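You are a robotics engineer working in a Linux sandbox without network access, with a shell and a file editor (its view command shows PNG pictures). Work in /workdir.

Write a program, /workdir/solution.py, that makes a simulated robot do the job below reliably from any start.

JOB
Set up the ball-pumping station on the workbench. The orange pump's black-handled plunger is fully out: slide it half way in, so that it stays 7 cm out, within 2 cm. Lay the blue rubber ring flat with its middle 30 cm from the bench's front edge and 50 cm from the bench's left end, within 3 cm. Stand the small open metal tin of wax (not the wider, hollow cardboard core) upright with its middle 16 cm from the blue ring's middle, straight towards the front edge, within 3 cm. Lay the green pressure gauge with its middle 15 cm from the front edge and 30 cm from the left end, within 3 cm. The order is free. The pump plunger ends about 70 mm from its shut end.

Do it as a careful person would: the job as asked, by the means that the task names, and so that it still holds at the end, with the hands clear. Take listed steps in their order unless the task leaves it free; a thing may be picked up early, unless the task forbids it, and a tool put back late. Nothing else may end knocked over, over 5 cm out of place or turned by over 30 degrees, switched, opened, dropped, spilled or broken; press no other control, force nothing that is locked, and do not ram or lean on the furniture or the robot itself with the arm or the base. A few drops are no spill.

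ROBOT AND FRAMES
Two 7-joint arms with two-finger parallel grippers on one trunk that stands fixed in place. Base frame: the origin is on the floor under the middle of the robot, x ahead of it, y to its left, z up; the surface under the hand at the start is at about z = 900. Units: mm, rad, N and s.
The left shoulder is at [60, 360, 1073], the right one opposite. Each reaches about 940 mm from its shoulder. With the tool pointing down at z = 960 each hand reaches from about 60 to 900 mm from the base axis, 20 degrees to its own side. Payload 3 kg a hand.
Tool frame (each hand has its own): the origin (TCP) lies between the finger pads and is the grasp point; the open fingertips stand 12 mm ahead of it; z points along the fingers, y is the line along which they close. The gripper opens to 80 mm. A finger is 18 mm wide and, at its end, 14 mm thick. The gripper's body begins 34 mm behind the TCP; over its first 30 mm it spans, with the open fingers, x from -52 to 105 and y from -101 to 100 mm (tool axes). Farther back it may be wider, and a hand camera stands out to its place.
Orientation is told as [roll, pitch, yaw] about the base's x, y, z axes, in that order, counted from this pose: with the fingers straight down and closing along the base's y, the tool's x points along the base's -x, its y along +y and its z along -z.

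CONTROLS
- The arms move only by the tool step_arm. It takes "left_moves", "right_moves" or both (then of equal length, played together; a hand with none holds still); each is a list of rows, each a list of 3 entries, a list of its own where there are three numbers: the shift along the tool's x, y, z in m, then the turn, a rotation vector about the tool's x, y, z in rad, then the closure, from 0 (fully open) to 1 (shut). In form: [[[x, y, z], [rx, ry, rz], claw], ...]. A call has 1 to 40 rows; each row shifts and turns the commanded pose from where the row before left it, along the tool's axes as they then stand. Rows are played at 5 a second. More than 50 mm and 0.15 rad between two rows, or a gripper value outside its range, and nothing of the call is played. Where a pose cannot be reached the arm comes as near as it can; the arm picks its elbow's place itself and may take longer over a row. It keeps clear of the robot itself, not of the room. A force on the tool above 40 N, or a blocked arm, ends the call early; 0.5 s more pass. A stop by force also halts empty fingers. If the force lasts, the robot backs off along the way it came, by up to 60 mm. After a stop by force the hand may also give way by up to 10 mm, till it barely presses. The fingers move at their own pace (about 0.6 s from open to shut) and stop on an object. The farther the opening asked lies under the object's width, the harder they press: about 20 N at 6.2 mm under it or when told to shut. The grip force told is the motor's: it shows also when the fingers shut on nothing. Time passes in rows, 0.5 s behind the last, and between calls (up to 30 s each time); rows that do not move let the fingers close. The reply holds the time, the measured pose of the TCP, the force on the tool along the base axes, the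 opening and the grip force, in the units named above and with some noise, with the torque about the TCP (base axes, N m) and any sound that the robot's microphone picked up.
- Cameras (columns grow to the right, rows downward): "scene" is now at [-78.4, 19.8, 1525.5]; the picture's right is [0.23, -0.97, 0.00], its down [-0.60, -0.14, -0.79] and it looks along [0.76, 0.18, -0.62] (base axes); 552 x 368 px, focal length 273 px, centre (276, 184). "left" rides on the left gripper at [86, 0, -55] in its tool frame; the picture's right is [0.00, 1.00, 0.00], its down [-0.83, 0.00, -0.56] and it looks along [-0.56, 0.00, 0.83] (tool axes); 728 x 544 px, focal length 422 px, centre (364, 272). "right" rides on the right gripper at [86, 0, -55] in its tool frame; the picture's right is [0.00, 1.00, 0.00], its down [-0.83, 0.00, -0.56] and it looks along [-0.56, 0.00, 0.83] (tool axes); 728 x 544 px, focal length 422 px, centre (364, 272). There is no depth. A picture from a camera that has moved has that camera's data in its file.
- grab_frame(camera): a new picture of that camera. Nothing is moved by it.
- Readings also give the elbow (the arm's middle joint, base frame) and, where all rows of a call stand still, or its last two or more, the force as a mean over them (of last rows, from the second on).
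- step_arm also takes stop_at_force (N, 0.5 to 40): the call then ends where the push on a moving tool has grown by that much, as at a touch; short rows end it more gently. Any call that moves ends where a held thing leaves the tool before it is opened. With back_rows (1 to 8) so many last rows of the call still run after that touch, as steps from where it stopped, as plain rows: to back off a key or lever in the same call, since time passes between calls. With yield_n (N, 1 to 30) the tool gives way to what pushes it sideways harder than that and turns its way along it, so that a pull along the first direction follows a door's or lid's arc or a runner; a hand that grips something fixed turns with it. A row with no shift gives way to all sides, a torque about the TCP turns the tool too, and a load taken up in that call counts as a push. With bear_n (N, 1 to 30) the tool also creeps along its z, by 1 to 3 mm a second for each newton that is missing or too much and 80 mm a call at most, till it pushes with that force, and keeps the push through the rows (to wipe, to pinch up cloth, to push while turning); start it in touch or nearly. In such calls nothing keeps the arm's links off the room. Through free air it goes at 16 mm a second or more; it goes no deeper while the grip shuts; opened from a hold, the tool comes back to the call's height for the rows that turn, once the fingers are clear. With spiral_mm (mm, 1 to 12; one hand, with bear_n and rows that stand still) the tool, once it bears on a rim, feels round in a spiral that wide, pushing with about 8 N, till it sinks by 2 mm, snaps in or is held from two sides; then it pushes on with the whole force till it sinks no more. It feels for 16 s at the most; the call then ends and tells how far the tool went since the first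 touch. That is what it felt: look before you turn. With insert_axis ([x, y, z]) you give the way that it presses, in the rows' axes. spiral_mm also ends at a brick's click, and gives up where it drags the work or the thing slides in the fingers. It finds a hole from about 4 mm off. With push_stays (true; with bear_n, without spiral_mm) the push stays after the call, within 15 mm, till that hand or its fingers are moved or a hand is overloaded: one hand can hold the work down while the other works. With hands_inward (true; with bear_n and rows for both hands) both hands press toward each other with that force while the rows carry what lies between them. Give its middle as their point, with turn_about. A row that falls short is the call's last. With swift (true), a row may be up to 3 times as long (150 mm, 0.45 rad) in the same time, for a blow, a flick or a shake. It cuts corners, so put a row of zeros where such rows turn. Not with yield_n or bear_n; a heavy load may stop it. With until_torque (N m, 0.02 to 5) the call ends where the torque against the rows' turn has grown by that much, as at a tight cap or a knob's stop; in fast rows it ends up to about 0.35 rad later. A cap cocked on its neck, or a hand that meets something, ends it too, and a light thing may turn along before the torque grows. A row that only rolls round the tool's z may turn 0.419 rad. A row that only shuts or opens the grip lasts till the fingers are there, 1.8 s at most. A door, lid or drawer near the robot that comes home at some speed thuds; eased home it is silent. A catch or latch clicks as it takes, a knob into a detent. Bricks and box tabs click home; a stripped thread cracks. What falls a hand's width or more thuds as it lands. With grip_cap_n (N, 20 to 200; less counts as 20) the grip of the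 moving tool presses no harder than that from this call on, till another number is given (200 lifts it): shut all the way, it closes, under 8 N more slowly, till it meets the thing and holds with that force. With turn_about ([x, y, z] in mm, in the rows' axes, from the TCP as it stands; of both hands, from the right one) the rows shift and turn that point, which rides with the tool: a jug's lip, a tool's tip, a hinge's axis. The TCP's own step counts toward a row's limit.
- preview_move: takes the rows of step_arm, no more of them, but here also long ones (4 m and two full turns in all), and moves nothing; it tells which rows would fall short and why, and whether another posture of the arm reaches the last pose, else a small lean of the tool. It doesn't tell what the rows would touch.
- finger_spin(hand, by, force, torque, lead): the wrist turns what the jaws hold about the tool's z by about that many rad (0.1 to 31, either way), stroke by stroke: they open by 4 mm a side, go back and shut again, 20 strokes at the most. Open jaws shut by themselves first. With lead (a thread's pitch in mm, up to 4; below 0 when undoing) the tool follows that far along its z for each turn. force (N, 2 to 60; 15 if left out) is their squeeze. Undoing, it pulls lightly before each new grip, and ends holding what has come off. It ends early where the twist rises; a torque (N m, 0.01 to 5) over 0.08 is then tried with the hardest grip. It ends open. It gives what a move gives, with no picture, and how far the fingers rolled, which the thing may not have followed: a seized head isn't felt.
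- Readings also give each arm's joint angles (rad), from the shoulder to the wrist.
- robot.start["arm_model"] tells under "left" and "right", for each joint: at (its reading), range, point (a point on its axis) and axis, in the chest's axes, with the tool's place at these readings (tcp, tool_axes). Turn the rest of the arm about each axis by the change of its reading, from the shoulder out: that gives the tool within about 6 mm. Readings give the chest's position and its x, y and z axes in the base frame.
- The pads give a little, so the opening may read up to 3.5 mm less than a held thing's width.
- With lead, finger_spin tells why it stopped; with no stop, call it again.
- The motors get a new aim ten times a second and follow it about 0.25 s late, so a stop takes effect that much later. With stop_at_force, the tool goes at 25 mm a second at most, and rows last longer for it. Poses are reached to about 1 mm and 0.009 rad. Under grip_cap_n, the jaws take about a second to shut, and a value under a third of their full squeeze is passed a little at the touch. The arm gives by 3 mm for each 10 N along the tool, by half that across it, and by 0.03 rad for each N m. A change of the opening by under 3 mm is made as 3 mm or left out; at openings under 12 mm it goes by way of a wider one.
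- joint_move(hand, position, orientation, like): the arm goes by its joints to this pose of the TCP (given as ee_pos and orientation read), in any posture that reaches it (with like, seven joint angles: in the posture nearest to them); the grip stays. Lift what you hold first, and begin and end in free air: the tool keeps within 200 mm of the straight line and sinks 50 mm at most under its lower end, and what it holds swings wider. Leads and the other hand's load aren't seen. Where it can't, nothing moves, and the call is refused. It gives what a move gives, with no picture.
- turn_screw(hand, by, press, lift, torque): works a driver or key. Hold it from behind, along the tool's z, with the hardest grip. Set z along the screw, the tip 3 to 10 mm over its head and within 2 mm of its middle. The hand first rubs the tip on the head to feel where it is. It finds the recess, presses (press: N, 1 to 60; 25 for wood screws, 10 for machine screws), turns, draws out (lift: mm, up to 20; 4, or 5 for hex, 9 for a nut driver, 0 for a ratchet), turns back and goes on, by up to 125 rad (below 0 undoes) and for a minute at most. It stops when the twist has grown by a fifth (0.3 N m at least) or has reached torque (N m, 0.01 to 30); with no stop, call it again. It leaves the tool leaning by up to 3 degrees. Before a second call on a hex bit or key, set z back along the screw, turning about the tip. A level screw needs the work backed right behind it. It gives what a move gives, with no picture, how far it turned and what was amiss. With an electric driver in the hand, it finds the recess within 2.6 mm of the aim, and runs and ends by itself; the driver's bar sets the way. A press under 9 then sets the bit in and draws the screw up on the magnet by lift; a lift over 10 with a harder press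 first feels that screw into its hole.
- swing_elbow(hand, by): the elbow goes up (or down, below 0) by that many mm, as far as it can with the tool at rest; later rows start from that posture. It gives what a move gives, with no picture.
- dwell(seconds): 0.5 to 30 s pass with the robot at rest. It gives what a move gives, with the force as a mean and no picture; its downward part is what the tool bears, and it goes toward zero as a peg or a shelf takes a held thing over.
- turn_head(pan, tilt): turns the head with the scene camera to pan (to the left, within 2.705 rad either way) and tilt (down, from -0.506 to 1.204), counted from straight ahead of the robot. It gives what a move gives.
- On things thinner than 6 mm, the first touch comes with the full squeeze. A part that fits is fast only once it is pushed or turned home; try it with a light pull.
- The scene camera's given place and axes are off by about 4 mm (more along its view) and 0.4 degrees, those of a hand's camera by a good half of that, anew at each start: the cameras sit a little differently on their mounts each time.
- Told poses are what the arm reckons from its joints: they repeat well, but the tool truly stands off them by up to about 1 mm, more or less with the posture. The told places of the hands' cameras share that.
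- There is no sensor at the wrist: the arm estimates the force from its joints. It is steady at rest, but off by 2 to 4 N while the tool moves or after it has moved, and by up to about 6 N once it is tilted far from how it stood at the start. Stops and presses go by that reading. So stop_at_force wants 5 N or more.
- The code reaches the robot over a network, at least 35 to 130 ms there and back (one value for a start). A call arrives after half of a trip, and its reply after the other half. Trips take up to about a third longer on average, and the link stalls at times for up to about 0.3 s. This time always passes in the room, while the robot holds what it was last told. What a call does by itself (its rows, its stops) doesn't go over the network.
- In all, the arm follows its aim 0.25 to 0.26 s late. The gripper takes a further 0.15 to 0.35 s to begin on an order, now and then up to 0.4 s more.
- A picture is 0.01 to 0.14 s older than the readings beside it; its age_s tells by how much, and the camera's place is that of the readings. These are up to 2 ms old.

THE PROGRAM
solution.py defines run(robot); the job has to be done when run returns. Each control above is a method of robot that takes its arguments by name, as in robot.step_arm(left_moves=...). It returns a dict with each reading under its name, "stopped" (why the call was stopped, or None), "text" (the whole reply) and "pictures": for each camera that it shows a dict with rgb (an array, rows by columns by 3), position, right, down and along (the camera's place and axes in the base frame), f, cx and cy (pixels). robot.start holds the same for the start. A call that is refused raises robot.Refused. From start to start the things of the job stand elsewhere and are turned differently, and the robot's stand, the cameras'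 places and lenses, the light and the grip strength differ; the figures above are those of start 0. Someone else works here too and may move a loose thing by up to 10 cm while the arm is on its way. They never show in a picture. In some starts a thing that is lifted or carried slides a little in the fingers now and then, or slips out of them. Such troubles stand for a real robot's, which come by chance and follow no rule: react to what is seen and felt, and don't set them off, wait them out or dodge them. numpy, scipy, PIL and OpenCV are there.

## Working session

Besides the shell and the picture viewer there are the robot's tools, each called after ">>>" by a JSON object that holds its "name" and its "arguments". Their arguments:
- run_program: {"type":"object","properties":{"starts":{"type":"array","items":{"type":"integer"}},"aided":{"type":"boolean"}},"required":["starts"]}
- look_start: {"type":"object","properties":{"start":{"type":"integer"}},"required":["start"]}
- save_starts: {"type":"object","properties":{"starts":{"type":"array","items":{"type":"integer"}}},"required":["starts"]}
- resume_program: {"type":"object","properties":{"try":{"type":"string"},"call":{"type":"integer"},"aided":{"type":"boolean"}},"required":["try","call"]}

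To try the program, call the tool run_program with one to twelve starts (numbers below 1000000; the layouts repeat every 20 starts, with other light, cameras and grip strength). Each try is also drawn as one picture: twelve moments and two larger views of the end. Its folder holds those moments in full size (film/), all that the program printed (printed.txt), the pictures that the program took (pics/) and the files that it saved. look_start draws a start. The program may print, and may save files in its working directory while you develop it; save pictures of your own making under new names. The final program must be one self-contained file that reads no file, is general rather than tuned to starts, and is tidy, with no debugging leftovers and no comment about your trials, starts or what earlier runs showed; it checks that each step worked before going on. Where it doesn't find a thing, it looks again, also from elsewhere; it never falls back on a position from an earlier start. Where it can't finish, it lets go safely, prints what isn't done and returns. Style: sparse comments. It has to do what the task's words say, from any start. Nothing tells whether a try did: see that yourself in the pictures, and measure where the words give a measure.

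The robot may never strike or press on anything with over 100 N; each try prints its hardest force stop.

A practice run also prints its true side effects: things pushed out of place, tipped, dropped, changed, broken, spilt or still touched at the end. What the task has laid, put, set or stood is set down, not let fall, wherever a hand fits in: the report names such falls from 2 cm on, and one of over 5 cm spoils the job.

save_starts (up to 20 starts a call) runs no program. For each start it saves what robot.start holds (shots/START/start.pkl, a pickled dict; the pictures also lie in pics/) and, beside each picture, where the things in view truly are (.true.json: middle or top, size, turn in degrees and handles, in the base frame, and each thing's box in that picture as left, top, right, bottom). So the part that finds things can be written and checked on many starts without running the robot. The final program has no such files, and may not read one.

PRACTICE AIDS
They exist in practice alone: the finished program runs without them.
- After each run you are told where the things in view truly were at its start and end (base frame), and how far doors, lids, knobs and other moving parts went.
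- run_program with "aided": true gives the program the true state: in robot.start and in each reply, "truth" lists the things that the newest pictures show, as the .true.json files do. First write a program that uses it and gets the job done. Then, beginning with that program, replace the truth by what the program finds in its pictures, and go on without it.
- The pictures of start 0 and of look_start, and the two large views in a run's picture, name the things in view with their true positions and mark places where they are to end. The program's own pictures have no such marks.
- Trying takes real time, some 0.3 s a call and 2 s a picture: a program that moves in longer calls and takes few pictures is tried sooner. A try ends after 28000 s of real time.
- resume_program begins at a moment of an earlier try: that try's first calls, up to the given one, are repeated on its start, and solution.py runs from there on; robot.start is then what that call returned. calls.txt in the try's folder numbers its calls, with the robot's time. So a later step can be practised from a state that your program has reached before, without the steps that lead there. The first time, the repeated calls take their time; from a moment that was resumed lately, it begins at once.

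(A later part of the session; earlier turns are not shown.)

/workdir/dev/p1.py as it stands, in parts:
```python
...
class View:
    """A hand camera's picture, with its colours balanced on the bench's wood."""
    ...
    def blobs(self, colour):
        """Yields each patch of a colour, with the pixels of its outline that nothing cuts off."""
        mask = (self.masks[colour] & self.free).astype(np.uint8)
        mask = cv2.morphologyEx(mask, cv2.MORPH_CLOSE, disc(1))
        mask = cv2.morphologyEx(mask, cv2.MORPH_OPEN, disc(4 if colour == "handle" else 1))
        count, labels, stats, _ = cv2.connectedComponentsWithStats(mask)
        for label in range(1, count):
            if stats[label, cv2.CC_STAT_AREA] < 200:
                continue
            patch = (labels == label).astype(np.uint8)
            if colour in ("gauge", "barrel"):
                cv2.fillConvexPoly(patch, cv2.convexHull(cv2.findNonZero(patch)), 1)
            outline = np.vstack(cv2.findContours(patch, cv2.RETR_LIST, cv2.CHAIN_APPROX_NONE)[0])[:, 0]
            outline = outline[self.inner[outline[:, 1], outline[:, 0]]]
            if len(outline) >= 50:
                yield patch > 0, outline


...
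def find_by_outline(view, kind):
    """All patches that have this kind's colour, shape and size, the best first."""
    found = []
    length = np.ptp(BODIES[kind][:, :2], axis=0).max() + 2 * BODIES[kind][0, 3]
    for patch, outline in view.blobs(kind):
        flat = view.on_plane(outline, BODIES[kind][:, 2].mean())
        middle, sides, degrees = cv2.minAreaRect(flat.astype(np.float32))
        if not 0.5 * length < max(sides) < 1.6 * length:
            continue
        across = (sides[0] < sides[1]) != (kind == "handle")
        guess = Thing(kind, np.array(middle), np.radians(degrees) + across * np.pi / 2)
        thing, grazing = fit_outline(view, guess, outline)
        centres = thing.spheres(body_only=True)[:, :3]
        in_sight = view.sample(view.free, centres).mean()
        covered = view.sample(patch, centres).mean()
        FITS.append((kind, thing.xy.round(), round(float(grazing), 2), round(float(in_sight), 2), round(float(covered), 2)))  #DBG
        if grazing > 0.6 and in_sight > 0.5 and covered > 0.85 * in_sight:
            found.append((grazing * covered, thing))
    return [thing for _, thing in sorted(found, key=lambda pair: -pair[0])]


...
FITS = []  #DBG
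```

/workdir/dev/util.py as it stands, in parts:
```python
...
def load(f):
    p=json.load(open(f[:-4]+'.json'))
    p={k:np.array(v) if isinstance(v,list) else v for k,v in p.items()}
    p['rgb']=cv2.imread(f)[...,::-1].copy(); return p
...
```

```bash
cd /workdir && cat dev/p2.py
```

```text
# ---------------------------------------------------------------- arms

OPEN = 80.0
HOVER = 120.0
ARM_LENGTH = 706.0  # shoulder to wrist, a little short of straight
WRIST_BEHIND, WRIST_ASIDE = 207.0, 88.0


class Setback(Exception):
    """A step did not work."""


def tool_axes(pose):
    c, s = heading(pose[4])
    return about_z(pose[3]) @ np.array([[-c, 0, s], [0, 1, 0], [-s, 0, -c]])


def shifted(pose, xy=(0, 0), z=0.0):
    return pose + [*xy, z, 0, 0]


def between(start, end, step, turn=0.12):
    count = max(distance(start[:3], end[:3]) / step, distance(start[3:], end[3:]) / turn, 1)
    return np.linspace(start, end, int(np.ceil(count)) + 1)[1:]


class Arm:
    def __init__(self, robot, name, readings):
        self.robot, self.name, self.readings = robot, name, readings
        self.side = 1 if name == "left" else -1
        self.shoulder = np.add(readings["chest position"], readings["arm_model"][name]["point"][0])
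        self.rest = np.array([*self.shoulder[:2] + [380, 130 * self.side], BENCH_Z + 280, 0, 0])
        self.opening = OPEN
        self.mount_error = np.zeros(6)

    @property
    def width(self):
        return self.readings[self.name + "_width"]

    @property
    def axes(self):
        turn = Rotation.from_euler("xyz", self.readings[self.name + "_orientation"])
        return turn.as_matrix() @ np.diag([-1, 1, -1])

    @property
    def pose(self):
        axes = self.axes
        yaw = bearing(axes[:, 1]) - np.pi / 2
        pitch = np.arctan2(axes[:2, 2] @ heading(yaw), -axes[2, 2])
        return self.pose_at(self.readings[self.name + "_ee_pos"], yaw, pitch)

    def outward(self, xy):
        return bearing(np.subtract(xy[:2], self.shoulder[:2]))

    def easiest_yaw(self, xy):
        """The yaw that puts the last joint in the middle of its range."""
        return self.outward(xy) - self.side * np.pi / 4

    def pose_at(self, xyz, yaw, pitch):
        middle = self.easiest_yaw(xyz)
        return np.array([*xyz, middle + wrap(yaw - middle), pitch])

    def stretch(self, pose):
        along = tool_axes(pose)[:, 2]
        reach = pose[:3] - WRIST_BEHIND * along - self.shoulder
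        return np.hypot(reach @ along, distance(reach, reach @ along * along) - WRIST_ASIDE)

    def reaches(self, *poses):
        return all(abs(pose[3] - self.easiest_yaw(pose)) < 2.55
                   and abs(pose[4] * np.sin(pose[3] - self.outward(pose))) < 0.26
                   and 300 < self.stretch(pose) < ARM_LENGTH for pose in poses)

    def strain(self, pose):
        return (max(self.stretch(pose) - 650, 0) / 40 + 2 * abs(pose[4])
                + 0.05 * abs(pose[3] - self.outward(pose)))

    def drawn_back(self, pose, radius=600.0):
        radius = min(radius, distance(pose[:2], self.shoulder[:2]))
        xy = self.shoulder[:2] + radius * heading(self.outward(pose))
        return np.array([*xy, max(pose[2], BENCH_Z + 220), *pose[3:]])

    def view_of(self, xy, turn=0.0):
        """A pose that shows this spot above the fingers, as steeply as the arm can."""
        yaw = self.outward(xy) + turn
        for back, pitch in [(30, -0.3), (70, -0.2)] + [(back, -0.1) for back in range(120, 1200, 40)]:
            pitch = max(pitch, np.arctan2(back + 86, 340) - 0.65)
            pose = np.array([*xy - back * heading(self.outward(xy)), BENCH_Z + 290, yaw, pitch])
            if self.stretch(pose) < 660:
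                break
        return pose

    def look(self):
        picture = self.robot.grab_frame(camera=self.name)["pictures"][self.name]
        return View(picture, self.width).corrected(self.mount_error)

    def _play(self, steps, **options):
        """Plays (shift, turn) rows and lets the arm settle; False if they were stopped."""
        steps = steps + 2 * [([0, 0, 0], [0, 0, 0])]
        rows = [[list(map(float, shift)), list(map(float, turn)), 1 - self.opening / OPEN]
                for shift, turn in steps]
        for first in range(0, len(rows), 40):
            reply = self.robot.step_arm(**{self.name + "_moves": rows[first:first + 40]}, **options)
            self.readings.update(reply)
            log(self.name[0], len(rows), 'rows ->', self.pose, 'w', self.width, reply[self.name + '_grasp_force'], 'F', reply[self.name + '_contact_force'], 'q', reply[self.name + '_joint angles'], 't', reply['t'], (reply['stopped'] or '')[:75], [l for l in reply['text'].split('\n') if not l.startswith(('t:', 'left_', 'right_', 'chest', 'head', 'left joints', 'right joints', 'stopped'))] or '')  #DBG
            if reply["stopped"]:
                return False
        return True

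    def try_move(self, *poses, step=35.0, **options):
        last, axes, steps = self.pose, self.axes, []
        for end in poses:
            for pose in between(last, end, step):
                turn = Rotation.from_matrix(axes.T @ tool_axes(pose)).as_rotvec()
                steps.append(((pose - last)[:3] @ axes / 1000, turn))
                last, axes = pose, tool_axes(pose)
        return self._play(steps, **options) and distance(self.pose[:3], last[:3]) < 12

    def move(self, *poses, **options):
        if not self.try_move(*poses, **options):
            raise Setback(self.readings["stopped"] or f"the {self.name} hand fell short")

    def lower(self, pose):
        """Goes down until something resists twice; gives the height that is left."""
        for _ in range(2):
            self.try_move(pose, step=4.0, stop_at_force=7)
            if self.pose[2] - pose[2] < 2.5:
                break
        return self.pose[2] - pose[2]

    def rise(self):
        pose = self.pose
        if pose[2] < BENCH_Z + HOVER:
            self.move(shifted(pose, z=BENCH_Z + HOVER + 10 - pose[2]), step=25.0)

    def travel(self, pose):
        """Goes above the loose things; long ways and wide turns are made near the robot."""
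        self.rise()
        start = self.pose
        if abs(pose[3] - start[3]) > 0.4 or distance(pose[:2], start[:2]) > 130:
            self.move(self.drawn_back(start), self.drawn_back(pose), pose)
        elif distance(pose[:3], start[:3]) > 5 or distance(pose[3:], start[3:]) > 0.03:
            self.move(pose)

    def grip(self, opening):
        self.opening = opening
        self._play(3 * [([0, 0, 0], [0, 0, 0])])
        return self.width


# ---------------------------------------------------------------- planning

PITCHES = (0.0, -0.25, -0.45, -0.6, -0.72, -0.82)
CARRY_HEIGHTS = (38.0, 46.0, 65.0)
GRIP_WIDTH = {"ring": 22.0, "gauge": 42.0, "tin": 60.0, "barrel": 33.0}
PALM = np.vstack([
    grid(span(-52, 32, 12), span(-101, 101, 12), [-34]),
    grid([-52, 32], span(-101, 101, 20), [-60, -85, -110]),
    grid(span(40, 105, 13), [-22, 0, 22], [-38, -85]),
    hoop(55, [-140, -200, -260], 0)[::4, :3],
])


@dataclass
class Carry:
    arm: Arm
    thing: Thing
    pick: np.ndarray
    place: np.ndarray
    route: list


def jaw_opening(kind):
    return min(OPEN, GRIP_WIDTH[kind] + 22)


def lowest_z(pitch, gap=3.0):
    """The height of the hand at which the fingertips clear the bench by this gap."""
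    return BENCH_Z + gap + 12 * np.cos(pitch) + 9 * abs(np.sin(pitch))


@cache
def hand_points(opening):
    return np.vstack([PALM, finger_points(opening, 1), finger_points(opening, -1)])


def hand_spheres(pose, opening):
    return np.pad(hand_points(opening) @ tool_axes(pose).T + pose[:3], ((0, 0), (0, 1)))


def clearance(spheres, obstacles):
    gaps = cdist(spheres[:, :3], obstacles[:, :3]) - spheres[:, 3:] - obstacles[:, 3]
    return gaps.min(initial=np.inf)


def can_descend(pose, opening, obstacles, gap):
    return all(clearance(hand_spheres(shifted(pose, z=z), opening), obstacles) > gap
               for z in (0, 15, 30, 60, 90, HOVER))


def held_at(thing, pick, pose):
    """Where a thing gripped at pick is when the hand has gone to pose."""
    turn = pose[3] - pick[3]
    xy = pose[:2] + about_z(turn)[:2, :2] @ (thing.xy - pick[:2])
    return Thing(thing.kind, xy, thing.angle + turn, pose[2] - pick[2])


def following(pose, before, after):
    """The pose that stands to after as this one stands to before."""
    turn = wrap(after.angle - before.angle)
    xy = after.xy + about_z(turn)[:2, :2] @ (pose[:2] - before.xy)
    return np.array([*xy, pose[2], pose[3] + turn, pose[4]])


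def grasps(arm, thing):
    all_round = arm.outward(thing.xy) + np.arange(24) * np.pi / 12
    lengthwise = (thing.angle, thing.angle + np.pi)
    if thing.kind == "ring":
        options = [(thing.xy + RING_RADIUS * heading(yaw + quarter), yaw)
                   for yaw in all_round for quarter in (-np.pi / 2, np.pi / 2)]
    elif thing.kind == "tin":
        options = product([thing.xy], all_round)
    elif thing.kind == "gauge":
        options = product([thing.along(GAUGE_BODY - 2)], lengthwise)
    else:
        options = product([thing.along(offset) for offset in (30, 50, 5, -20)], lengthwise)
    for (xy, yaw), pitch in product(options, PITCHES):
        pose = arm.pose_at([*xy, lowest_z(pitch, 12 if thing.kind == "tin" else 3)], yaw, pitch)
        if arm.reaches(pose, shifted(pose, z=HOVER)):
            yield pose


def find_route(arm, thing, pick, place, obstacles, bench):
    """A low, short way with one bend, that leaves bare bench under the load where it can."""
    def way(bend, step):
        return [*between(pick, bend, step), *between(bend, place, step)]

    def cost(bend):
        loads = [held_at(thing, pick, pose) for pose in way(bend, 25)]
        room = [min(clearance(load.spheres()[::3], obstacles), bench.margin(load.xy) - 40) for load in loads]
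        length = distance(pick[:2], bend[:2]) + distance(bend[:2], place[:2])
        return length * (1 + np.mean(np.maximum(45 - np.array(room), 0) ** 2) / 400)

    def free(pose):
        hand = hand_spheres(pose, GRIP_WIDTH[thing.kind])
        load = held_at(thing, pick, pose).spheres()
        return arm.reaches(pose) and min(clearance(load, obstacles), clearance(hand, obstacles)) > 7

    bends = [shifted((pick + place) / 2, xy) for xy in grid(span(-160, 160, 40), span(-160, 160, 40))]
    bends = [bend for bend in bends if bench.margin(held_at(thing, pick, bend).xy) > 60]
    for bend, height in product(sorted(bends, key=cost)[:25], CARRY_HEIGHTS):
        if all(free(shifted(pose, z=height)) for pose in way(bend, 15)):
            return [shifted(pose, z=height) for pose in (pick, bend, place)]
    return None


def plan_carry(arms, thing, goal, obstacles, bench):
    options = []
    for arm in arms:
        for pick, turn in product(grasps(arm, thing), span(-np.pi / 2, np.pi / 2, 0.2)):
            place = following(pick, thing, Thing(thing.kind, goal, thing.angle + turn))
            if arm.reaches(place, shifted(place, z=HOVER)):
                options.append((arm.strain(pick) + arm.strain(place) + 0.2 * abs(turn), arm, pick, place))
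    options.sort(key=lambda option: option[0])
    for gap in (12, 6, 1):
        clear = (option for option in options
                 if all(can_descend(pose, jaw_opening(thing.kind), obstacles, gap) for pose in option[2:]))
        for _, arm, pick, place in islice(clear, 6):
            route = find_route(arm, thing, pick, place, obstacles, bench)
            if route:
                return Carry(arm, thing, pick, place, route)
    return None


def plan_relay(arms, thing, goal, obstacles, bench):
    """A carry to a free spot between the arms, from which a second one reaches the goal."""
    spots = [xy for xy in grid(span(400, 800, 25), span(-150, 150, 50)) if bench.margin(xy) > 85]
    spots.sort(key=lambda xy: max(distance(xy, arm.shoulder[:2]) for arm in arms))
    stops = (replace(thing, xy=xy) for xy in spots if distance(xy, thing.xy) > 40)
    for stop in islice((stop for stop in stops if clearance(stop.spheres(), obstacles) > 30), 8):
        carry = plan_carry(arms, thing, stop.xy, obstacles, bench)
        if carry and plan_carry(arms, held_at(thing, carry.pick, carry.place), goal, obstacles, bench):
            return carry
    return None


def touching_handle(arm, handle, yaw, pitch):
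    """The pose in which the shut fingertips touch the middle of the handle's outer face."""
    pose = arm.pose_at([*handle.along(11), lowest_z(pitch, 6)], yaw, pitch)
    tips = grid([-8, 8], [-13, 13], [11]) @ tool_axes(pose)[:2].T
    lead = tips @ heading(handle.angle)
    return shifted(pose, -tips[lead < lead.min() + 2].mean(axis=0))


def plan_push(holder, pusher, barrel, handle, obstacles):
    """Gives the hold on the barrel, the pusher's pose at the handle, and how far the pump
    must first be drawn along its axis for the pusher to reach the end of its stroke."""
    axis = heading(barrel.angle)
    stroke = plunger_out(barrel, handle) - PLUNGER_GOAL
    for gap, draw in product((8, 1), range(0, 241, 20)):
        drawn = replace(handle, xy=handle.along(draw))
        if draw and clearance(drawn.spheres(), obstacles) < gap:
            continue
        holds = [pose for pose in grasps(holder, barrel) if holder.reaches(shifted(pose, draw * axis))
                 and can_descend(pose, jaw_opening("barrel"), obstacles, gap)]
        touches = []
        for yaw, pitch in product(barrel.angle + np.arange(24) * np.pi / 12, PITCHES[:-1]):
            touch = touching_handle(pusher, drawn, yaw, pitch)
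            start, end = shifted(touch, 18 * axis), shifted(touch, -(stroke + 8) * axis)
            if (pusher.reaches(shifted(start, z=HOVER), start, end, shifted(end, z=HOVER))
                    and all(can_descend(pose, 0.0, obstacles, gap) for pose in np.linspace(start, end, 5))):
                touches.append((pusher.strain(end) + 0.2 * abs(np.sin(yaw - barrel.angle)), touch))
        if holds and touches:
            hold = min(holds, key=lambda pose: abs(pose[4]) + (np.cos(pose[3] - barrel.angle) < 0))
            return hold, min(touches, key=lambda pair: pair[0])[1], draw
    raise Setback("the hands cannot both get at the pump")


# ---------------------------------------------------------------- the job

ATTEMPTS = 8
ROUNDS = 3
SEARCH_SPOTS = [(250, 900), (330, 700), (150, 1150), (200, 450), (380, 1000), (100, 700),
                (380, 450), (150, 200), (330, 1300)]


class Station:
    def __init__(self, robot):
        readings = dict(robot.start)
        self.arms = [Arm(robot, name, readings) for name in ("left", "right")]
        self.setbacks = (Setback, robot.Refused)
        self.bench = None
        self.things = {}

    def nearest_arm(self, xy):
        return min(self.arms, key=lambda arm: distance(xy, arm.shoulder[:2]))

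    def other(self, arm):
        return self.arms[arm is self.arms[0]]

    def send(self, arm, pose):
        """Takes one hand to a pose, with the other out of its way."""
        self.other(arm).travel(self.other(arm).rest)
        arm.travel(pose)

    def obstacles(self, *but):
        others = [thing.spheres() for kind, thing in self.things.items() if kind not in but]
        return np.vstack([np.empty((0, 4)), *others])

    def calibrate(self, arm):
        spot = arm.shoulder[:2] + [600, -50 * arm.side]
        views = []
        for height, yaw, pitch in [(290, 0.0, -0.3), (230, 0.7, -0.15), (170, 1.4, 0.0)]:
            self.send(arm, np.array([*spot, BENCH_Z + height, -arm.side * yaw, pitch]))
            views.append(arm.look())
        arm.mount_error = find_mount_error(views)
        log('CAL', arm.name, arm.mount_error / MOUNT_PLAY, DEBUG)  #DBG

    def measure_bench(self):
        """Sights the front left corner from over the top, where the shelf below is hidden."""
        arm = self.arms[0]
        for x, y, yaw in [(650, 430, 0.2), (620, 600, 0.5), (650, 250, 0.2), (700, 430, 1.2),
                          (520, 430, 1.8), (560, 720, 1.5), (620, 100, 1.5)]:
            self.send(arm, np.array([x, y, BENCH_Z + 300, yaw, -0.3 if yaw < 1 else 0]))
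            view = arm.look()
            bench = find_bench(view)
            log('bench', bench, view.origin)  #DBG
            if bench and bench.margin(view.origin[:2]) > 15:
                self.bench = bench
                return
        raise Setback("the bench's front left corner was not found")

    def observe(self, arm):
        """Notes the things that this hand's camera shows, and gives their kinds."""
        view = arm.look()
        DEBUG.clear()  #DBG
        seen = {thing.kind: thing for finder in FINDERS.values() for thing in finder(view)
                if self.bench.margin(thing.xy) > -5}
        log('SEE', arm.name, *[f'{t.kind} {t.xy.round(1)} {wrap(t.angle):.2f} |' for t in seen.values()], [tuple(map(float, d)) for d in DEBUG if d[4] > -0.5])  #DBG
        self.things.update(seen)
        return seen

    def search(self, kinds, spots):
        """Looks at one spot after another, then at all from another side; gives the kinds not seen."""
        missing = set(kinds)
        for turn, spot in product((0.0, 0.5), spots):
            arm = self.nearest_arm(spot)
            self.send(arm, arm.view_of(spot, -arm.side * turn))
            missing -= self.observe(arm).keys()
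            if not missing:
                break
        return missing

    def survey(self):
        self.search(FINDERS, [self.bench.point(*spot) for spot in SEARCH_SPOTS])

    def locate(self, kind):
        spots = [self.bench.point(*spot) for spot in SEARCH_SPOTS]
        if kind in self.things:
            last = self.things[kind].along(80 if kind == "barrel" else 0)
            spots = [last] + sorted(spots, key=lambda spot: distance(spot, last))
        if self.search([kind], spots):
            raise LookupError(f"the {kind} was not found")
        return self.things[kind]

    def goal(self, kind):
        if kind == "tin":
            ring = self.locate("ring")
            if distance(ring.xy, self.goal("ring")) > PLACE_TOLERANCE:
                ring = Thing("ring", self.goal("ring"))
            return ring.xy - TIN_FROM_RING * heading(self.bench.angle)
        return self.bench.point(*(RING_GOAL if kind == "ring" else GAUGE_GOAL))

    def take(self, arm, thing, pose):
        """Grips a thing, after a last look from just above it; gives the pose of the grip."""
        self.send(arm, shifted(pose, z=HOVER))
        FITS.clear(); DEBUG.clear()  #DBG
        seen = find_again(arm.look(), thing)
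        log('AGAIN', seen, '' if seen else (FITS, DEBUG))  #DBG
        if not seen:
            raise Setback(f"the {thing.kind} is not where it was")
        self.things[thing.kind] = seen
        pose = following(pose, thing, seen)
        arm.opening = jaw_opening(thing.kind)
        arm.move(shifted(pose, z=50), step=20.0)
        if arm.lower(pose) > 4:
            raise Setback(f"the fingers met something above the {thing.kind}")
        arm.grip(0.0)
        self.check_grip(arm, thing.kind)
        return pose

    def check_grip(self, arm, kind):
        if abs(arm.width - GRIP_WIDTH[kind] + 2) > 9:
            raise Setback(f"the {kind} is not in the grip")

    def let_go(self, arm, height=None):
        """Sets down what the hand holds, if that was gripped at a height, and gets clear of it."""
        if arm.opening == 0 and arm.grip(0.0) > 5:
            if height is not None and arm.pose[2] > height + 2.5:
                arm.lower(shifted(arm.pose, z=height - arm.pose[2]))
            arm.grip(min(OPEN, arm.width + 22))
        arm.rise()
        if arm.opening != OPEN:
            arm.grip(OPEN)

    def carry(self, plan):
        arm, kind = plan.arm, plan.thing.kind
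        log('PLAN', kind, arm.name, plan.pick, plan.place, plan.route[1], arm.stretch(plan.pick).round(), arm.stretch(plan.place).round())  #DBG
        try:
            pick = self.take(arm, plan.thing, plan.pick)
            route = [shifted(pick, z=plan.route[0][2] - pick[2]), *plan.route[1:]]
            for pose in route:
                arm.move(pose, step=18.0)
                self.check_grip(arm, kind)
            landed = held_at(plan.thing, plan.pick, plan.place)
            if arm.lower(plan.place) > 15 and arm.width > 5 and not find_again(arm.look(), landed):
                arm.move(*route[::-1], step=18.0)
                raise Setback(f"the {kind} met something before it reached the bench")
            self.things[kind] = landed
        finally:
            self.let_go(arm, plan.pick[2])

    def place(self, kind):
        """One step towards a thing's goal; True once it is seen there."""
        goal = self.goal(kind)
        thing = self.locate(kind)
        if distance(thing.xy, goal) < PLACE_TOLERANCE / 2.5:
            return True
        problem = (self.arms, thing, goal, self.obstacles(kind), self.bench)
        plan = plan_carry(*problem) or plan_relay(*problem)
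        if not plan:
            raise LookupError(f"no way was found to move the {kind}")
        self.carry(plan)
        return False

    def set_plunger(self):
        """One hand holds the barrel while the other pushes the handle; True once it is seen set."""
        barrel = self.locate("barrel")
        handle = self.things["handle"]
        stroke = plunger_out(barrel, handle) - PLUNGER_GOAL
        log('OUT', stroke + PLUNGER_GOAL)  #DBG
        if stroke < PLUNGER_TOLERANCE / 2.5:
            return True
        holder = self.arms[int(handle.xy[1] > barrel.xy[1])]
        pusher = self.other(holder)
        hold, touch, draw = plan_push(holder, pusher, barrel, handle, self.obstacles("barrel", "handle"))
        log('PUSH', hold, touch, draw)  #DBG
        try:
            hold = self.take(holder, barrel, hold)
            barrel = self.things["barrel"]
            axis = heading(barrel.angle)
            try:
                if draw:
                    holder.move(shifted(hold, draw * axis), stop_at_force=12)
                self.push_handle(pusher, touch, replace(barrel, xy=barrel.along(draw)))
            finally:
                self.let_go(pusher)
                pusher.travel(pusher.rest)
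                if draw:
                    holder.move(hold, stop_at_force=12)
        finally:
            self.let_go(holder)
        return False

    def push_handle(self, arm, touch, barrel):
        axis = heading(barrel.angle)
        arm.travel(shifted(touch, 18 * axis, HOVER))
        handle = find_handle(arm.look(), barrel)
        log('HANDLE', handle)  #DBG
        if not handle:
            raise Setback("the pump's handle is not in line with the held barrel")
        stroke = plunger_out(barrel, handle) - PLUNGER_GOAL
        log('STROKE', stroke)  #DBG
        touch = touching_handle(arm, replace(handle, angle=barrel.angle), *touch[3:])
        start = shifted(touch, 18 * axis)
        arm.grip(0.0)
        arm.move(shifted(start, z=45), step=20.0)
        if arm.lower(start) > 4:
            raise Setback("the fingers met something behind the pump's handle")
        pushed = arm.try_move(shifted(touch, -stroke * axis), step=4.0)
        arm.move(shifted(arm.pose, 18 * axis), step=8.0)
        if not pushed:
            raise Setback("the plunger did not go in as far as it should")

    def work_on(self, part):
        for _ in range(ATTEMPTS):
            try:
                if self.set_plunger() if part == "plunger" else self.place(part):
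                    return
            except self.setbacks as setback:
                print(f"{part}: {setback}; looking again")
            except LookupError as dead_end:
                print(f"{part}: {dead_end}")
                return

    def error(self, part):
        """How far a part of the job is off, in a fresh picture, as a share of its tolerance."""
        try:
            if part == "plunger":
                out = plunger_out(self.locate("barrel"), self.things["handle"])
                return abs(out - PLUNGER_GOAL) / PLUNGER_TOLERANCE
            return distance(self.goal(part), self.locate(part).xy) / PLACE_TOLERANCE
        except (LookupError, *self.setbacks):
            return np.inf


def run(robot):
    station = Station(robot)
    errors = dict.fromkeys(("ring", "gauge", "plunger", "tin"), np.inf)
    try:
        for arm in reversed(station.arms):
            station.calibrate(arm)
        station.measure_bench()
        station.survey()
        for _ in range(ROUNDS):
            for part in [part for part, error in errors.items() if error > 0.6]:
                station.work_on(part)
            errors = {part: station.error(part) for part in errors}
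            log('ERRORS', errors)  #DBG
            if max(errors.values()) <= 0.6:
                break
        for arm in station.arms:
            arm.travel(arm.rest)
    except (LookupError, *station.setbacks) as setback:
        print(f"Stopped: {setback}")
    undone = [part for part, error in errors.items() if error > 1]
    print("Not done: " + ", ".join(undone) if undone else "The station is set up.")
def log(*a):  #DBG
    with np.printoptions(suppress=True, precision=2, linewidth=200): open('log.txt', 'a').write(' '.join(map(str, a)) + '\n')  #DBG
```

```bash
cd /workdir && cat dev/test_shots.py; cat dev/util.py; cat dev/ed.py; cat dev/mont.py; ls runs; nproc
```

```text
import sys,glob,json,time; sys.path.insert(0,'/workdir')
import numpy as np
from dev.util import load
import dev.p1 as S
np.set_printoptions(suppress=True,precision=1,legacy='1.25')
for d in sorted(glob.glob('shots/*'),key=lambda s:int(s.split('/')[1])):
    for cam in sys.argv[1:]:
        f=f'{d}/pics/000_{cam}.png'
        T={}
        for t in json.load(open(f[:-4]+'.true.json'))['things']:
            if t['name']=='ball ring' and t['centre'][0]>950: continue
            T[t['name']]=t
        t0=time.time();v=S.View(load(f),80); out=[]; S.DEBUG.clear()
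        for k,n,off in [('ring','ball ring',0),('gauge','pressure gauge',7.5),('tin','open wax tin',0),('barrel','ball pump',20)]:
            r=S.FINDERS[k](v)
            if not r: out.append(f'{k} --'+('(box)' if 'box' in T.get(n,{}) else '')); continue
            e=r[0].xy-np.array(T[n]['centre'][:2])-[0,off] if n in T else r[0].xy
            out.append(f'{k} {e}'+(f' {np.degrees(S.wrap(r[0].angle)):.0f}' if k in('gauge','barrel') else '')+(f' out {S.plunger_out(*r):.0f}' if k=='barrel' else ''))
        print(d[6:],cam[0],' | '.join(out),[(a[0],)+a[3:] for a in S.DEBUG if a[4]>-0.5],f'{time.time()-t0:.1f}s')
import json,cv2,numpy as np
def load(f):
    p=json.load(open(f[:-4]+'.json'))
    p={k:np.array(v) if isinstance(v,list) else v for k,v in p.items()}
    p['rgb']=cv2.imread(f)[...,::-1].copy(); return p
def proj(p,X):
    d=np.asarray(X,float)-p['position']; z=d@p['along']
    return np.stack([p['cx']+p['f']*(d@p['right'])/z,p['cy']+p['f']*(d@p['down'])/z],-1)
def ortho(p,z,x0,x1,y0,y1,s,grid=20):
    xs=np.arange(x0,x1,s);ys=np.arange(y0,y1,s)
    X=np.stack(np.broadcast_arrays(xs[:,None],ys[None],z),-1)
    uv=(proj(p,X)-0.5).astype(np.float32)
    im=cv2.remap(p['rgb'][...,::-1],uv,None,cv2.INTER_CUBIC).copy()
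    for x in range(int(x0),int(x1),grid):
        cv2.putText(im,str(x),(0,int((x-x0)/s)+4),0,0.35,(255,255,255),1)
        for y in range(int(y0),int(y1),grid): cv2.circle(im,(int((y-y0)/s),int((x-x0)/s)),1,(255,255,0),-1)
    for y in range(int(y0),int(y1),grid): cv2.putText(im,str(y),(int((y-y0)/s)-14,20),0,0.35,(255,255,255),1)
    return im
class Ed:
    def __init__(s,f): s.f=f; s.s=open(f).read()
    def __enter__(s): return s
    def __exit__(s,t,*a):
        if t is None: open(s.f,'w').write(s.s)
    def rep(s,a,b):
        assert s.s.count(a)==1,(a,s.s.count(a)); s.s=s.s.replace(a,b)
    def cut(s,a,b,new):
        i=s.s.index(a); j=s.s.index(b,i); s.s=s.s[:i]+new+s.s[j:]
import sys,cv2,numpy as np
def mont(files,cols,out,scale=1.0,labels=None):
    ims=[]
    for i,f in enumerate(files):
        im=cv2.imread(f) if isinstance(f,str) else f.copy()
        if scale!=1: im=cv2.resize(im,None,fx=scale,fy=scale,interpolation=cv2.INTER_AREA if scale<1 else cv2.INTER_CUBIC)
        if labels: cv2.putText(im,str(labels[i]),(5,18),0,0.6,(0,255,255),2)
        ims.append(im)
    h=max(i.shape[0] for i in ims);w=max(i.shape[1] for i in ims)
    rows=(len(ims)+cols-1)//cols
    M=np.zeros((rows*h,cols*w,3),np.uint8)
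    for i,im in enumerate(ims):
        M[i//cols*h:i//cols*h+im.shape[0],i%cols*w:i%cols*w+im.shape[1]]=im
    cv2.imwrite(out,M)
002_start8
003_start5
004_start8
006_start0
007_start11
007_start8
008_start11
2
```

```bash
cd /workdir && python - <<'E'
from dev.ed import Ed
with Ed('dev/p1.py') as e:
    e.rep('if colour in ("gauge", "barrel"):','if colour in ("gauge", "barrel", "handle"):')
E
cat > dev/test_handle.py <<'E'
import sys,glob; sys.path.insert(0,'/workdir')
import numpy as np
from dev.util import load
import dev.p1 as S
np.set_printoptions(suppress=True,precision=1,legacy='1.25')
for f in sorted(sum([glob.glob(d+'/pics/*_[lr]*.png') for d in sys.argv[1:]],[])):
    v=S.View(load(f),80); S.FITS.clear()
    S.find_by_outline(v,'barrel'); S.find_by_outline(v,'handle')
    print(f[5:], [t for t in S.FITS if t[2]>0.45])
E
python dev/test_handle.py runs/007_start8 runs/008_start11 2>&1 | sed 's/array//g' | cut -c1-260
```

```text
007_start8/pics/000_left.png []
007_start8/pics/000_right.png [('handle', ([ 802., -120.]), 0.67, 1.0, 0.83), ('handle', ([1076., -164.]), 0.57, 1.0, 1.0), ('handle', ([1158.,   28.]), 0.85, 1.0, 1.0)]
007_start8/pics/004_right.png [('barrel', ([ 802., -386.]), 1.0, 0.91, 0.91)]
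007_start8/pics/006_right.png [('barrel', ([ 801., -387.]), 1.0, 1.0, 1.0), ('handle', ([ 493., -247.]), 0.72, 1.0, 0.93), ('handle', ([ 802., -117.]), 0.94, 1.0, 0.98)]
007_start8/pics/009_right.png [('barrel', ([ 801., -386.]), 1.0, 0.73, 0.73), ('handle', ([ 691., -160.]), 0.76, 1.0, 0.13), ('handle', ([ 775., -141.]), 0.64, 1.0, 0.49)]
007_start8/pics/013_left.png [('handle', ([865., 654.]), 0.87, 0.83, 0.7)]
007_start8/pics/016_left.png [('handle', ([490., 248.]), 0.76, 1.0, 0.94)]
007_start8/pics/018_left.png []
007_start8/pics/021_left.png []
007_start8/pics/025_right.png [('barrel', ([ 801., -388.]), 1.0, 1.0, 1.0), ('handle', ([ 802., -118.]), 0.92, 1.0, 0.98), ('handle', ([1073., -173.]), 0.69, 1.0, 1.0), ('handle', ([1117., -386.]), 0.81, 0.8, 0.79)]
007_start8/pics/027_right.png [('handle', ([ 800., -118.]), 0.91, 1.0, 0.98), ('handle', ([1135., -374.]), 0.53, 1.0, 1.0), ('handle', ([1061., -139.]), 0.81, 1.0, 0.76)]
007_start8/pics/030_right.png [('handle', ([ 801., -116.]), 0.85, 1.0, 0.98)]
007_start8/pics/034_left.png [('handle', ([540., -16.]), 0.63, 1.0, 0.45), ('handle', ([ 799., -115.]), 1.0, 0.94, 0.94)]
007_start8/pics/052_right.png [('handle', ([ 801., -115.]), 0.72, 1.0, 0.97), ('handle', ([1075., -137.]), 0.76, 0.58, 0.42)]
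007_start8/pics/055_right.png [('handle', ([ 804., -118.]), 0.8, 1.0, 0.94)]
007_start8/pics/058_right.png [('handle', ([ 782., -110.]), 0.58, 1.0, 0.63)]
007_start8/pics/074_right.png [('handle', ([ 804., -118.]), 0.84, 1.0, 0.96)]
007_start8/pics/076_right.png [('handle', ([422., -55.]), 0.74, 0.59, 0.51), ('handle', ([ 804., -119.]), 0.97, 0.98, 0.98)]
007_start8/pics/080_left.png [('handle', ([545.,  61.]), 0.58, 1.0, 0.53), ('handle', ([ 799., -120.]), 1.0, 0.07, 0.07)]
007_start8/pics/097_right.png [('handle', ([ 794., -118.]), 0.86, 0.89, 0.81)]
007_start8/pics/099_right.png [('handle', ([ 804., -119.]), 0.97, 0.94, 0.94)]
007_start8/pics/103_left.png [('handle', ([ 790., -120.]), 0.92, 0.91, 0.87), ('handle', ([1131.,   83.]), 0.78, 0.78, 0.78)]
007_start8/pics/106_right.png [('barrel', ([ 801., -387.]), 1.0, 1.0, 1.0), ('barrel', ([1118., -200.]), 0.49, 1.0, 0.64), ('handle', ([ 803., -117.]), 0.94, 1.0, 0.98), ('handle', ([1074., -176.]), 0.66, 1.0, 1.0)]
007_start8/pics/109_right.png [('barrel', ([ 801., -385.]), 1.0, 0.84, 0.84), ('handle', ([ 800., -117.]), 0.8, 1.0, 1.0)]
007_start8/pics/111_right.png [('barrel', ([ 801., -386.]), 1.0, 1.0, 1.0), ('barrel', ([1122., -199.]), 0.49, 1.0, 0.61), ('handle', ([ 803., -117.]), 0.95, 1.0, 0.98), ('handle', ([1075., -177.]), 0.66, 1.0, 1.0)]
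007_start8/pics/114_right.png [('barrel', ([ 800., -386.]), 1.0, 0.84, 0.84), ('handle', ([ 800., -118.]), 0.76, 1.0, 1.0)]
007_start8/pics/116_right.png [('barrel', ([ 801., -387.]), 1.0, 1.0, 1.0), ('barrel', ([1120., -196.]), 0.49, 1.0, 0.61), ('handle', ([ 802., -116.]), 0.98, 1.0, 1.0), ('handle', ([1076., -178.]), 0.67, 1.0, 1.0)]
007_start8/pics/119_right.png [('barrel', ([ 801., -385.]), 1.0, 0.84, 0.84), ('handle', ([ 800., -116.]), 0.71, 1.0, 1.0)]
007_start8/pics/126_left.png [('handle', ([ 801., -120.]), 0.98, 1.0, 1.0)]
007_start8/pics/142_right.png [('barrel', ([ 801., -387.]), 1.0, 1.0, 1.0), ('barrel', ([1120., -196.]), 0.48, 1.0, 0.61), ('handle', ([ 804., -181.]), 0.8, 1.0, 0.95), ('handle', ([1074., -177.]), 0.68, 1.0, 1.0)]
007_start8/pics/146_left.png [('barrel', ([1139., -136.]), 0.77, 0.8, 0.73), ('handle', ([ 798., -184.]), 0.95, 1.0, 0.98), ('handle', ([1134.,   82.]), 0.65, 1.0, 1.0), ('handle', ([1094., -100.]), 0.75, 0.96, 0.65)]
007_start8/pics/149_right.png [('barrel', ([ 801., -387.]), 1.0, 0.73, 0.73), ('handle', ([ 802., -182.]), 0.96, 1.0, 1.0), ('handle', ([1070., -164.]), 0.69, 1.0, 1.0)]
007_start8/pics/153_right.png [('barrel', ([1104., -152.]), 0.49, 1.0, 1.0), ('barrel', ([1146., -158.]), 0.78, 0.64, 0.64), ('handle', ([1139.,   48.]), 0.78, 0.5, 0.5), ('handle', ([872., 101.]), 0.87, 0.52, 0.5)]
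007_start8/pics/168_left.png [('barrel', ([1228., -137.]), 0.8, 0.86, 0.82), ('handle', ([ 792., -184.]), 0.96, 0.92, 0.91), ('handle', ([1136.,   82.]), 0.6, 1.0, 1.0), ('handle', ([1121., -110.]), 0.67, 1.0, 0.58)]
007_start8/pics/170_left.png []
007_start8/pics/172_left.png [('barrel', ([1139., -138.]), 0.72, 0.82, 0.75), ('handle', ([ 798., -184.]), 0.94, 1.0, 0.98), ('handle', ([1095., -100.]), 0.78, 1.0, 0.67)]
007_start8/pics/174_left.png []
007_start8/pics/178_right.png [('barrel', ([ 802., -387.]), 1.0, 1.0, 1.0), ('barrel', ([1124., -199.]), 0.49, 1.0, 0.61), ('handle', ([ 805., -181.]), 0.88, 1.0, 0.97), ('handle', ([1076., -178.]), 0.65, 1.0, 1.0)]
007_start8/pics/181_left.png [('barrel', ([1135., -136.]), 0.72, 0.8, 0.75), ('handle', ([ 797., -184.]), 0.93, 1.0, 0.98), ('handle', ([1134.,   82.]), 0.66, 1.0, 1.0), ('handle', ([1092., -101.]), 0.75, 0.93, 0.6)]
007_start8/pics/183_left.png []
008_start11/pics/158_right.png [('handle', ([601., 125.]), 0.72, 0.83, 0.43)]
008_start11/pics/160_left.png [('handle', ([639., 328.]), 0.66, 1.0, 0.3), ('handle', ([419., 171.]), 0.69, 1.0, 0.67), ('handle', ([464., 134.]), 0.89, 1.0, 0.02), ('handle', ([820., 136.]), 0.79, 1.0, 0.06), ('handle', ([406.,  -2.]), 0.91, 1.0, 0.04)]
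```

```bash
cd /workdir && python - <<'E'
from dev.ed import Ed
with Ed('dev/p1.py') as e:
    e.rep('if grazing > 0.6 and in_sight > 0.5 and covered > 0.85 * in_sight:','if grazing > (0.85 if kind == "barrel" else 0.6) and in_sight > 0.5 and covered > 0.85 * in_sight:')
E
python dev/test_shots.py right 2>&1 | cut -c1-150; cat dev/p1.py dev/p2.py > solution.py
```

```text
0 r ring [1.9 1.3] | gauge [ 3.4 -0.8] 90 | tin --(box) | barrel [ 1.  -0.6] 90 out 138 [] 0.7s
1 r ring [-0.5 -0.4] | gauge [ 2.1 -0.7] 90 | tin [-0.2  1.1] | barrel --(box) [(0.48, 1539, 0.37, 0.005)] 0.6s
2 r ring [-1.  -1.8] | gauge [ 1.1 -1.7] 90 | tin [-3.7 -0.7] | barrel -- [(0.61, 1649, 0.37, 0.006)] 0.6s
3 r ring [1.9 3. ] | gauge [5.7 0.4] 90 | tin --(box) | barrel --(box) [(0.43, 996, 0.4, 0.006)] 0.5s
4 r ring [2.2 5.8] | gauge [5.4 1.1] 90 | tin -- | barrel --(box) [] 0.5s
5 r ring [1.3 1.6] | gauge [ 1.  -1.5] 90 | tin [5.6 2.6] | barrel --(box) [(0.54, 1596, 0.39, 0.004)] 0.6s
6 r ring [0.1 0.7] | gauge [2.3 0.2] 89 | tin [4.1 0.8] | barrel --(box) [(0.54, 1620, 0.4, 0.005)] 0.7s
7 r ring [-0.6  2.9] | gauge [1.1 1.3] 90 | tin --(box) | barrel [ 1.4 -1.1] 90 out 143 [] 0.5s
8 r ring [ 1.9 -0.2] | gauge [ 2.8 -1. ] 90 | tin [5.5 1. ] | barrel --(box) [(0.74, 1649, 0.39, 0.003)] 0.4s
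9 r ring [ 1.1 -3. ] | gauge [ 1.9 -2.5] 90 | tin --(box) | barrel [ 1.4 -3.4] 90 out 144 [] 0.4s
10 r ring [0. 1.] | gauge [ 1.5 -4.4] 94 | tin [3.3 0.6] | barrel --(box) [(0.68, 1649, 0.38, 0.005)] 0.4s
11 r ring [ 2.5 -3.5] | gauge --(box) | tin [ 1.4 -3.8] | barrel --(box) [(0.78, 1649, 0.38, 0.004)] 0.5s
12 r ring [ 4.1 -0.8] | gauge [ 5.7 -3.8] 92 | tin [8.7 0. ] | barrel [ 4.6 -3.7] 90 out 146 [(0.76, 1649, 0.38, 0.003)] 0.4s
13 r ring [-2.1 -3. ] | gauge [-1.4 -4.4] 90 | tin --(box) | barrel [-2.5 -5.2] 90 out 143 [] 0.6s
14 r ring [ 1.9 -0.5] | gauge [6.3 0.3] 93 | tin [-1.4  1. ] | barrel --(box) [(0.46, 1109, 0.39, 0.004)] 0.5s
15 r ring [ 1.4 -2.8] | gauge [ 2.  -2.2] 90 | tin --(box) | barrel [ 1.5 -1.7] 90 out 136 [] 0.4s
16 r ring [ 0.8 -3. ] | gauge [ 1.9 -4.5] 94 | tin [-0.2 -4.3] | barrel --(box) [(0.54, 1641, 0.38, 0.005)] 0.5s
17 r ring [-0.1 -1.5] | gauge [ 4.2 -2.5] 91 | tin [-0.7  0.1] | barrel [ 1.9 -0.3] 91 out 143 [(0.45, 1299, 0.36, 0.005)] 0.5s
18 r ring [4.5 6.7] | gauge [ 7.8 -1.3] 90 | tin --(box) | barrel [5.3 2. ] 89 out 142 [] 0.6s
19 r ring [-2.1  1.4] | gauge -- | tin [-2.6  0.3] | barrel [-3.  -1.2] 89 out 140 [(0.52, 1540, 0.34, 0.003)] 0.5s
20 r ring [-1.  -2.3] | gauge [ 3.6 -1. ] 90 | tin --(box) | barrel --(box) [] 0.5s
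21 r ring [ 2.8 -0.3] | gauge [1.3 1.1] 90 | tin --(box) | barrel [ 1.6 -0.1] 90 out 138 [] 0.5s
22 r ring [ 0.4 -1.1] | gauge [ 2.5 -0.4] 90 | tin [1.6 0. ] | barrel --(box) [(0.7, 1649, 0.4, 0.004)] 0.5s
23 r ring [-3.7  2.4] | gauge [-2.5 -0.5] 90 | tin [-1.3  2.7] | barrel --(box) [(0.43, 1358, 0.38, 0.004)] 0.5s
24 r ring [3.2 1.4] | gauge [ 4.2 -0.5] 91 | tin --(box) | barrel [1.8 1.1] 90 out 138 [(0.44, 932, 0.39, 0.003)] 0.4s
25 r ring [1.7 3. ] | gauge [-2.1 -6.7] 89 | tin --(box) | barrel [ 2.8 -2.6] 90 out 148 [] 0.4s
26 r ring [ 4.7 -2.3] | gauge [ 6.4 -1.8] 90 | tin [ 6.4 -2.6] | barrel --(box) [(0.76, 1649, 0.37, 0.003)] 0.6s
27 r ring [2.9 3. ] | gauge [4.4 0.5] 90 | tin --(box) | barrel [ 1.6 -1. ] 89 out 146 [] 0.5s
28 r ring [-1.5  1.2] | gauge [-0.   0.1] 90 | tin --(box) | barrel [-1.7 -0.3] 90 out 138 [] 0.5s
29 r ring [ 2.2 -3.5] | gauge [ 4.2 -2.2] 90 | tin --(box) | barrel [ 0.8 -1.5] 90 out 140 [] 0.4s
30 r ring [ 1.6 -1.8] | gauge [ 5.  -6.8] 89 | tin [ 5.3 -0.3] | barrel --(box) [(0.71, 1649, 0.38, 0.004)] 0.5s
31 r ring [ 3.3 -1.4] | gauge --(box) | tin --(box) | barrel [ 0.4 -0.3] 89 out 135 [] 0.5s
32 r ring [-0.7 -4.4] | gauge --(box) | tin [-4.9 -4.2] | barrel --(box) [(0.53, 1649, 0.38, 0.004)] 0.7s
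33 r ring [1.7 1.6] | gauge [4.5 0.4] 90 | tin --(box) | barrel --(box) [] 0.5s
34 r ring [1.8 2.8] | gauge [ 5.3 -3.2] 93 | tin -- | barrel --(box) [] 0.6s
35 r ring [0.2 3.1] | gauge --(box) | tin --(box) | barrel [0.6 3.6] 90 out 138 [] 0.6s
36 r ring [ 4.3 -1.4] | gauge [ 3.5 -3.6] 90 | tin --(box) | barrel [ 1.9 -3.1] 90 out 141 [(0.46, 1649, -0.29, 0.093)] 0.6s
37 r ring [4.7 1.4] | gauge [6. 0.] 90 | tin [7.8 1.7] | barrel --(box) [(0.77, 1649, 0.37, 0.004)] 0.7s
38 r ring [ 4.5 -0.9] | gauge [ 7.3 -2.4] 92 | tin [ 6.5 -0.7] | barrel --(box) [(0.74, 1649, 0.39, 0.004)] 0.8s
39 r ring [0.2 0. ] | gauge [ 0.4 -1.5] 88 | tin --(box) | barrel --(box) [] 0.5s
```

>>> {"name": "run_program", "arguments": {"starts": [41,42,43,44]}}

```text
start 41: the program ran to its end; ended at 363 s after 149 calls; force stops 0; side effects: none; picture: runs/009_start41/film.png
truly, at the start (base frame, mm): pump plunger middle [750.0, -132.0, 916.0], slid to 140.0 (shut 0.0, open 140.0); ball ring middle [631.0, -93.0, 911.0], turned 180.0 degrees; free end of the workbench top [875.0, 335.0, 900.0], turned 180.0 degrees; open wax tin middle [870.0, -80.0, 921.0], turned 180.0 degrees; pressure gauge middle [555.0, -293.0, 911.0], turned 180.0 degrees; bleed button middle [555.0, -245.0, 925.0], slid to -0.0 (shut 0.0, open 3.0); ball pump middle [750.0, -405.0, 916.0], turned 180.0 degrees
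truly, at the end (base frame, mm): pump plunger middle [750.0, -201.0, 916.0], slid to 70.7 (shut 0.0, open 140.0); ball ring middle [800.0, 153.0, 911.0], turned -175.0 degrees; free end of the workbench top [875.0, 335.0, 900.0], turned 180.0 degrees; open wax tin middle [642.0, 154.0, 921.0], turned 180.0 degrees; pressure gauge middle [650.0, 346.0, 911.0], turned -179.0 degrees; bleed button middle [649.0, 393.0, 925.0], slid to -0.0 (shut 0.0, open 3.0); ball pump middle [750.0, -405.0, 916.0], turned -180.0 degrees; empty tape core middle [810.0, -470.0, 925.0], turned 180.0 degrees
truly, parts that move: pump plunger slides from 0 (shut) to 140 (open) mm: 140 at the start, 70.7 to 140 on the way, 70.7 at the end; bleed button slides from 0 (shut) to 3 (open) mm: -0 at the start, -0 to -0 on the way, -0 at the end
ring: stopped in row 5 (left hand): the held thing left the tool; the commanded pose is now the measured one; looking again
The station is set up.

start 42: the program ran to its end; ended at 345 s after 146 calls; force stops 0; side effects: none; picture: runs/009_start42/film.png
truly, at the start (base frame, mm): pump plunger middle [750.0, -181.0, 916.0], slid to 140.0 (shut 0.0, open 140.0); ball ring middle [626.0, -142.0, 911.0], turned -180.0 degrees; free end of the workbench top [875.0, 285.0, 900.0], turned -180.0 degrees; open wax tin middle [870.0, -130.0, 921.0], turned -180.0 degrees; pressure gauge middle [678.0, -340.0, 911.0], turned -180.0 degrees; bleed button middle [678.0, -293.0, 925.0], slid to -0.0 (shut 0.0, open 3.0); ball pump middle [750.0, -455.0, 916.0], turned -180.0 degrees; empty tape core middle [810.0, -520.0, 925.0], turned -180.0 degrees
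truly, at the end (base frame, mm): pump plunger middle [750.0, -251.0, 916.0], slid to 70.3 (shut 0.0, open 140.0); ball ring middle [799.0, 97.0, 911.0], turned 179.0 degrees; free end of the workbench top [875.0, 285.0, 900.0], turned -180.0 degrees; open wax tin middle [641.0, 97.0, 921.0], turned -180.0 degrees; pressure gauge middle [649.0, 293.0, 911.0], turned 163.0 degrees; bleed button middle [662.0, 339.0, 925.0], slid to -0.0 (shut 0.0, open 3.0); ball pump middle [750.0, -455.0, 916.0], turned -180.0 degrees
truly, parts that move: pump plunger slides from 0 (shut) to 140 (open) mm: 140 at the start, 70.3 to 140 on the way, 70.3 at the end; bleed button slides from 0 (shut) to 3 (open) mm: -0 at the start, -0 to -0 on the way, -0 at the end
gauge: the gauge is not in the grip; looking again
The station is set up.

start 43: the program ran to its end; ended at 319 s after 136 calls; force stops 0; side effects: none; picture: runs/009_start43/film.png
truly, at the start (base frame, mm): pump plunger middle [750.0, -132.0, 916.0], slid to 140.0 (shut 0.0, open 140.0); ball ring middle [656.0, -68.0, 911.0], turned 180.0 degrees; free end of the workbench top [875.0, 335.0, 900.0], turned 180.0 degrees; open wax tin middle [870.0, -80.0, 921.0], turned 180.0 degrees; pressure gauge middle [656.0, -337.0, 911.0], turned 180.0 degrees; bleed button middle [656.0, -289.0, 925.0], slid to -0.0 (shut 0.0, open 3.0); ball pump middle [750.0, -405.0, 916.0], turned 180.0 degrees; empty tape core middle [810.0, -470.0, 925.0], turned 180.0 degrees
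truly, at the end (base frame, mm): pump plunger middle [750.0, -202.0, 916.0], slid to 69.5 (shut 0.0, open 140.0); ball ring middle [798.0, 153.0, 911.0], turned -179.0 degrees; free end of the workbench top [875.0, 335.0, 900.0], turned 180.0 degrees; open wax tin middle [639.0, 154.0, 921.0], turned -180.0 degrees; pressure gauge middle [650.0, 345.0, 911.0], turned 180.0 degrees; bleed button middle [650.0, 393.0, 925.0], slid to -0.0 (shut 0.0, open 3.0); ball pump middle [750.0, -405.0, 916.0], turned 180.0 degrees; empty tape core middle [810.0, -470.0, 925.0], turned 180.0 degrees
truly, parts that move: pump plunger slides from 0 (shut) to 140 (open) mm: 140 at the start, 69.5 to 140 on the way, 69.5 at the end; bleed button slides from 0 (shut) to 3 (open) mm: -0 at the start, -0 to -0 on the way, -0 at the end
The station is set up.

start 44: the program ran to its end; ended at 347 s after 145 calls; force stops 0; side effects: none; picture: runs/009_start44/film.png
truly, at the start (base frame, mm): pump plunger middle [750.0, -131.0, 916.0], slid to 140.0 (shut 0.0, open 140.0); ball ring middle [658.0, -76.0, 911.0], turned -180.0 degrees; free end of the workbench top [875.0, 335.0, 900.0], turned -180.0 degrees; open wax tin middle [870.0, -80.0, 921.0], turned -180.0 degrees; pressure gauge middle [592.0, -416.0, 911.0], turned -180.0 degrees; bleed button middle [592.0, -369.0, 925.0], slid to -0.0 (shut 0.0, open 3.0); ball pump middle [750.0, -405.0, 916.0], turned 180.0 degrees
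truly, at the end (base frame, mm): pump plunger middle [749.0, -201.0, 916.0], slid to 71.1 (shut 0.0, open 140.0); ball ring middle [799.0, 153.0, 911.0], turned -178.0 degrees; free end of the workbench top [875.0, 335.0, 900.0], turned -180.0 degrees; open wax tin middle [640.0, 153.0, 921.0], turned 180.0 degrees; pressure gauge middle [650.0, 346.0, 911.0], turned 179.0 degrees; bleed button middle [651.0, 393.0, 925.0], slid to -0.0 (shut 0.0, open 3.0); ball pump middle [750.0, -405.0, 916.0], turned -180.0 degrees; empty tape core middle [810.0, -470.0, 925.0], turned -180.0 degrees
truly, parts that move: pump plunger slides from 0 (shut) to 140 (open) mm: 140 at the start, 71.1 to 140 on the way, 71.1 at the end; bleed button slides from 0 (shut) to 3 (open) mm: -0 at the start, -0 to -0 on the way, -0 at the end
gauge: the fingers met something above the gauge; looking again
The station is set up.
```

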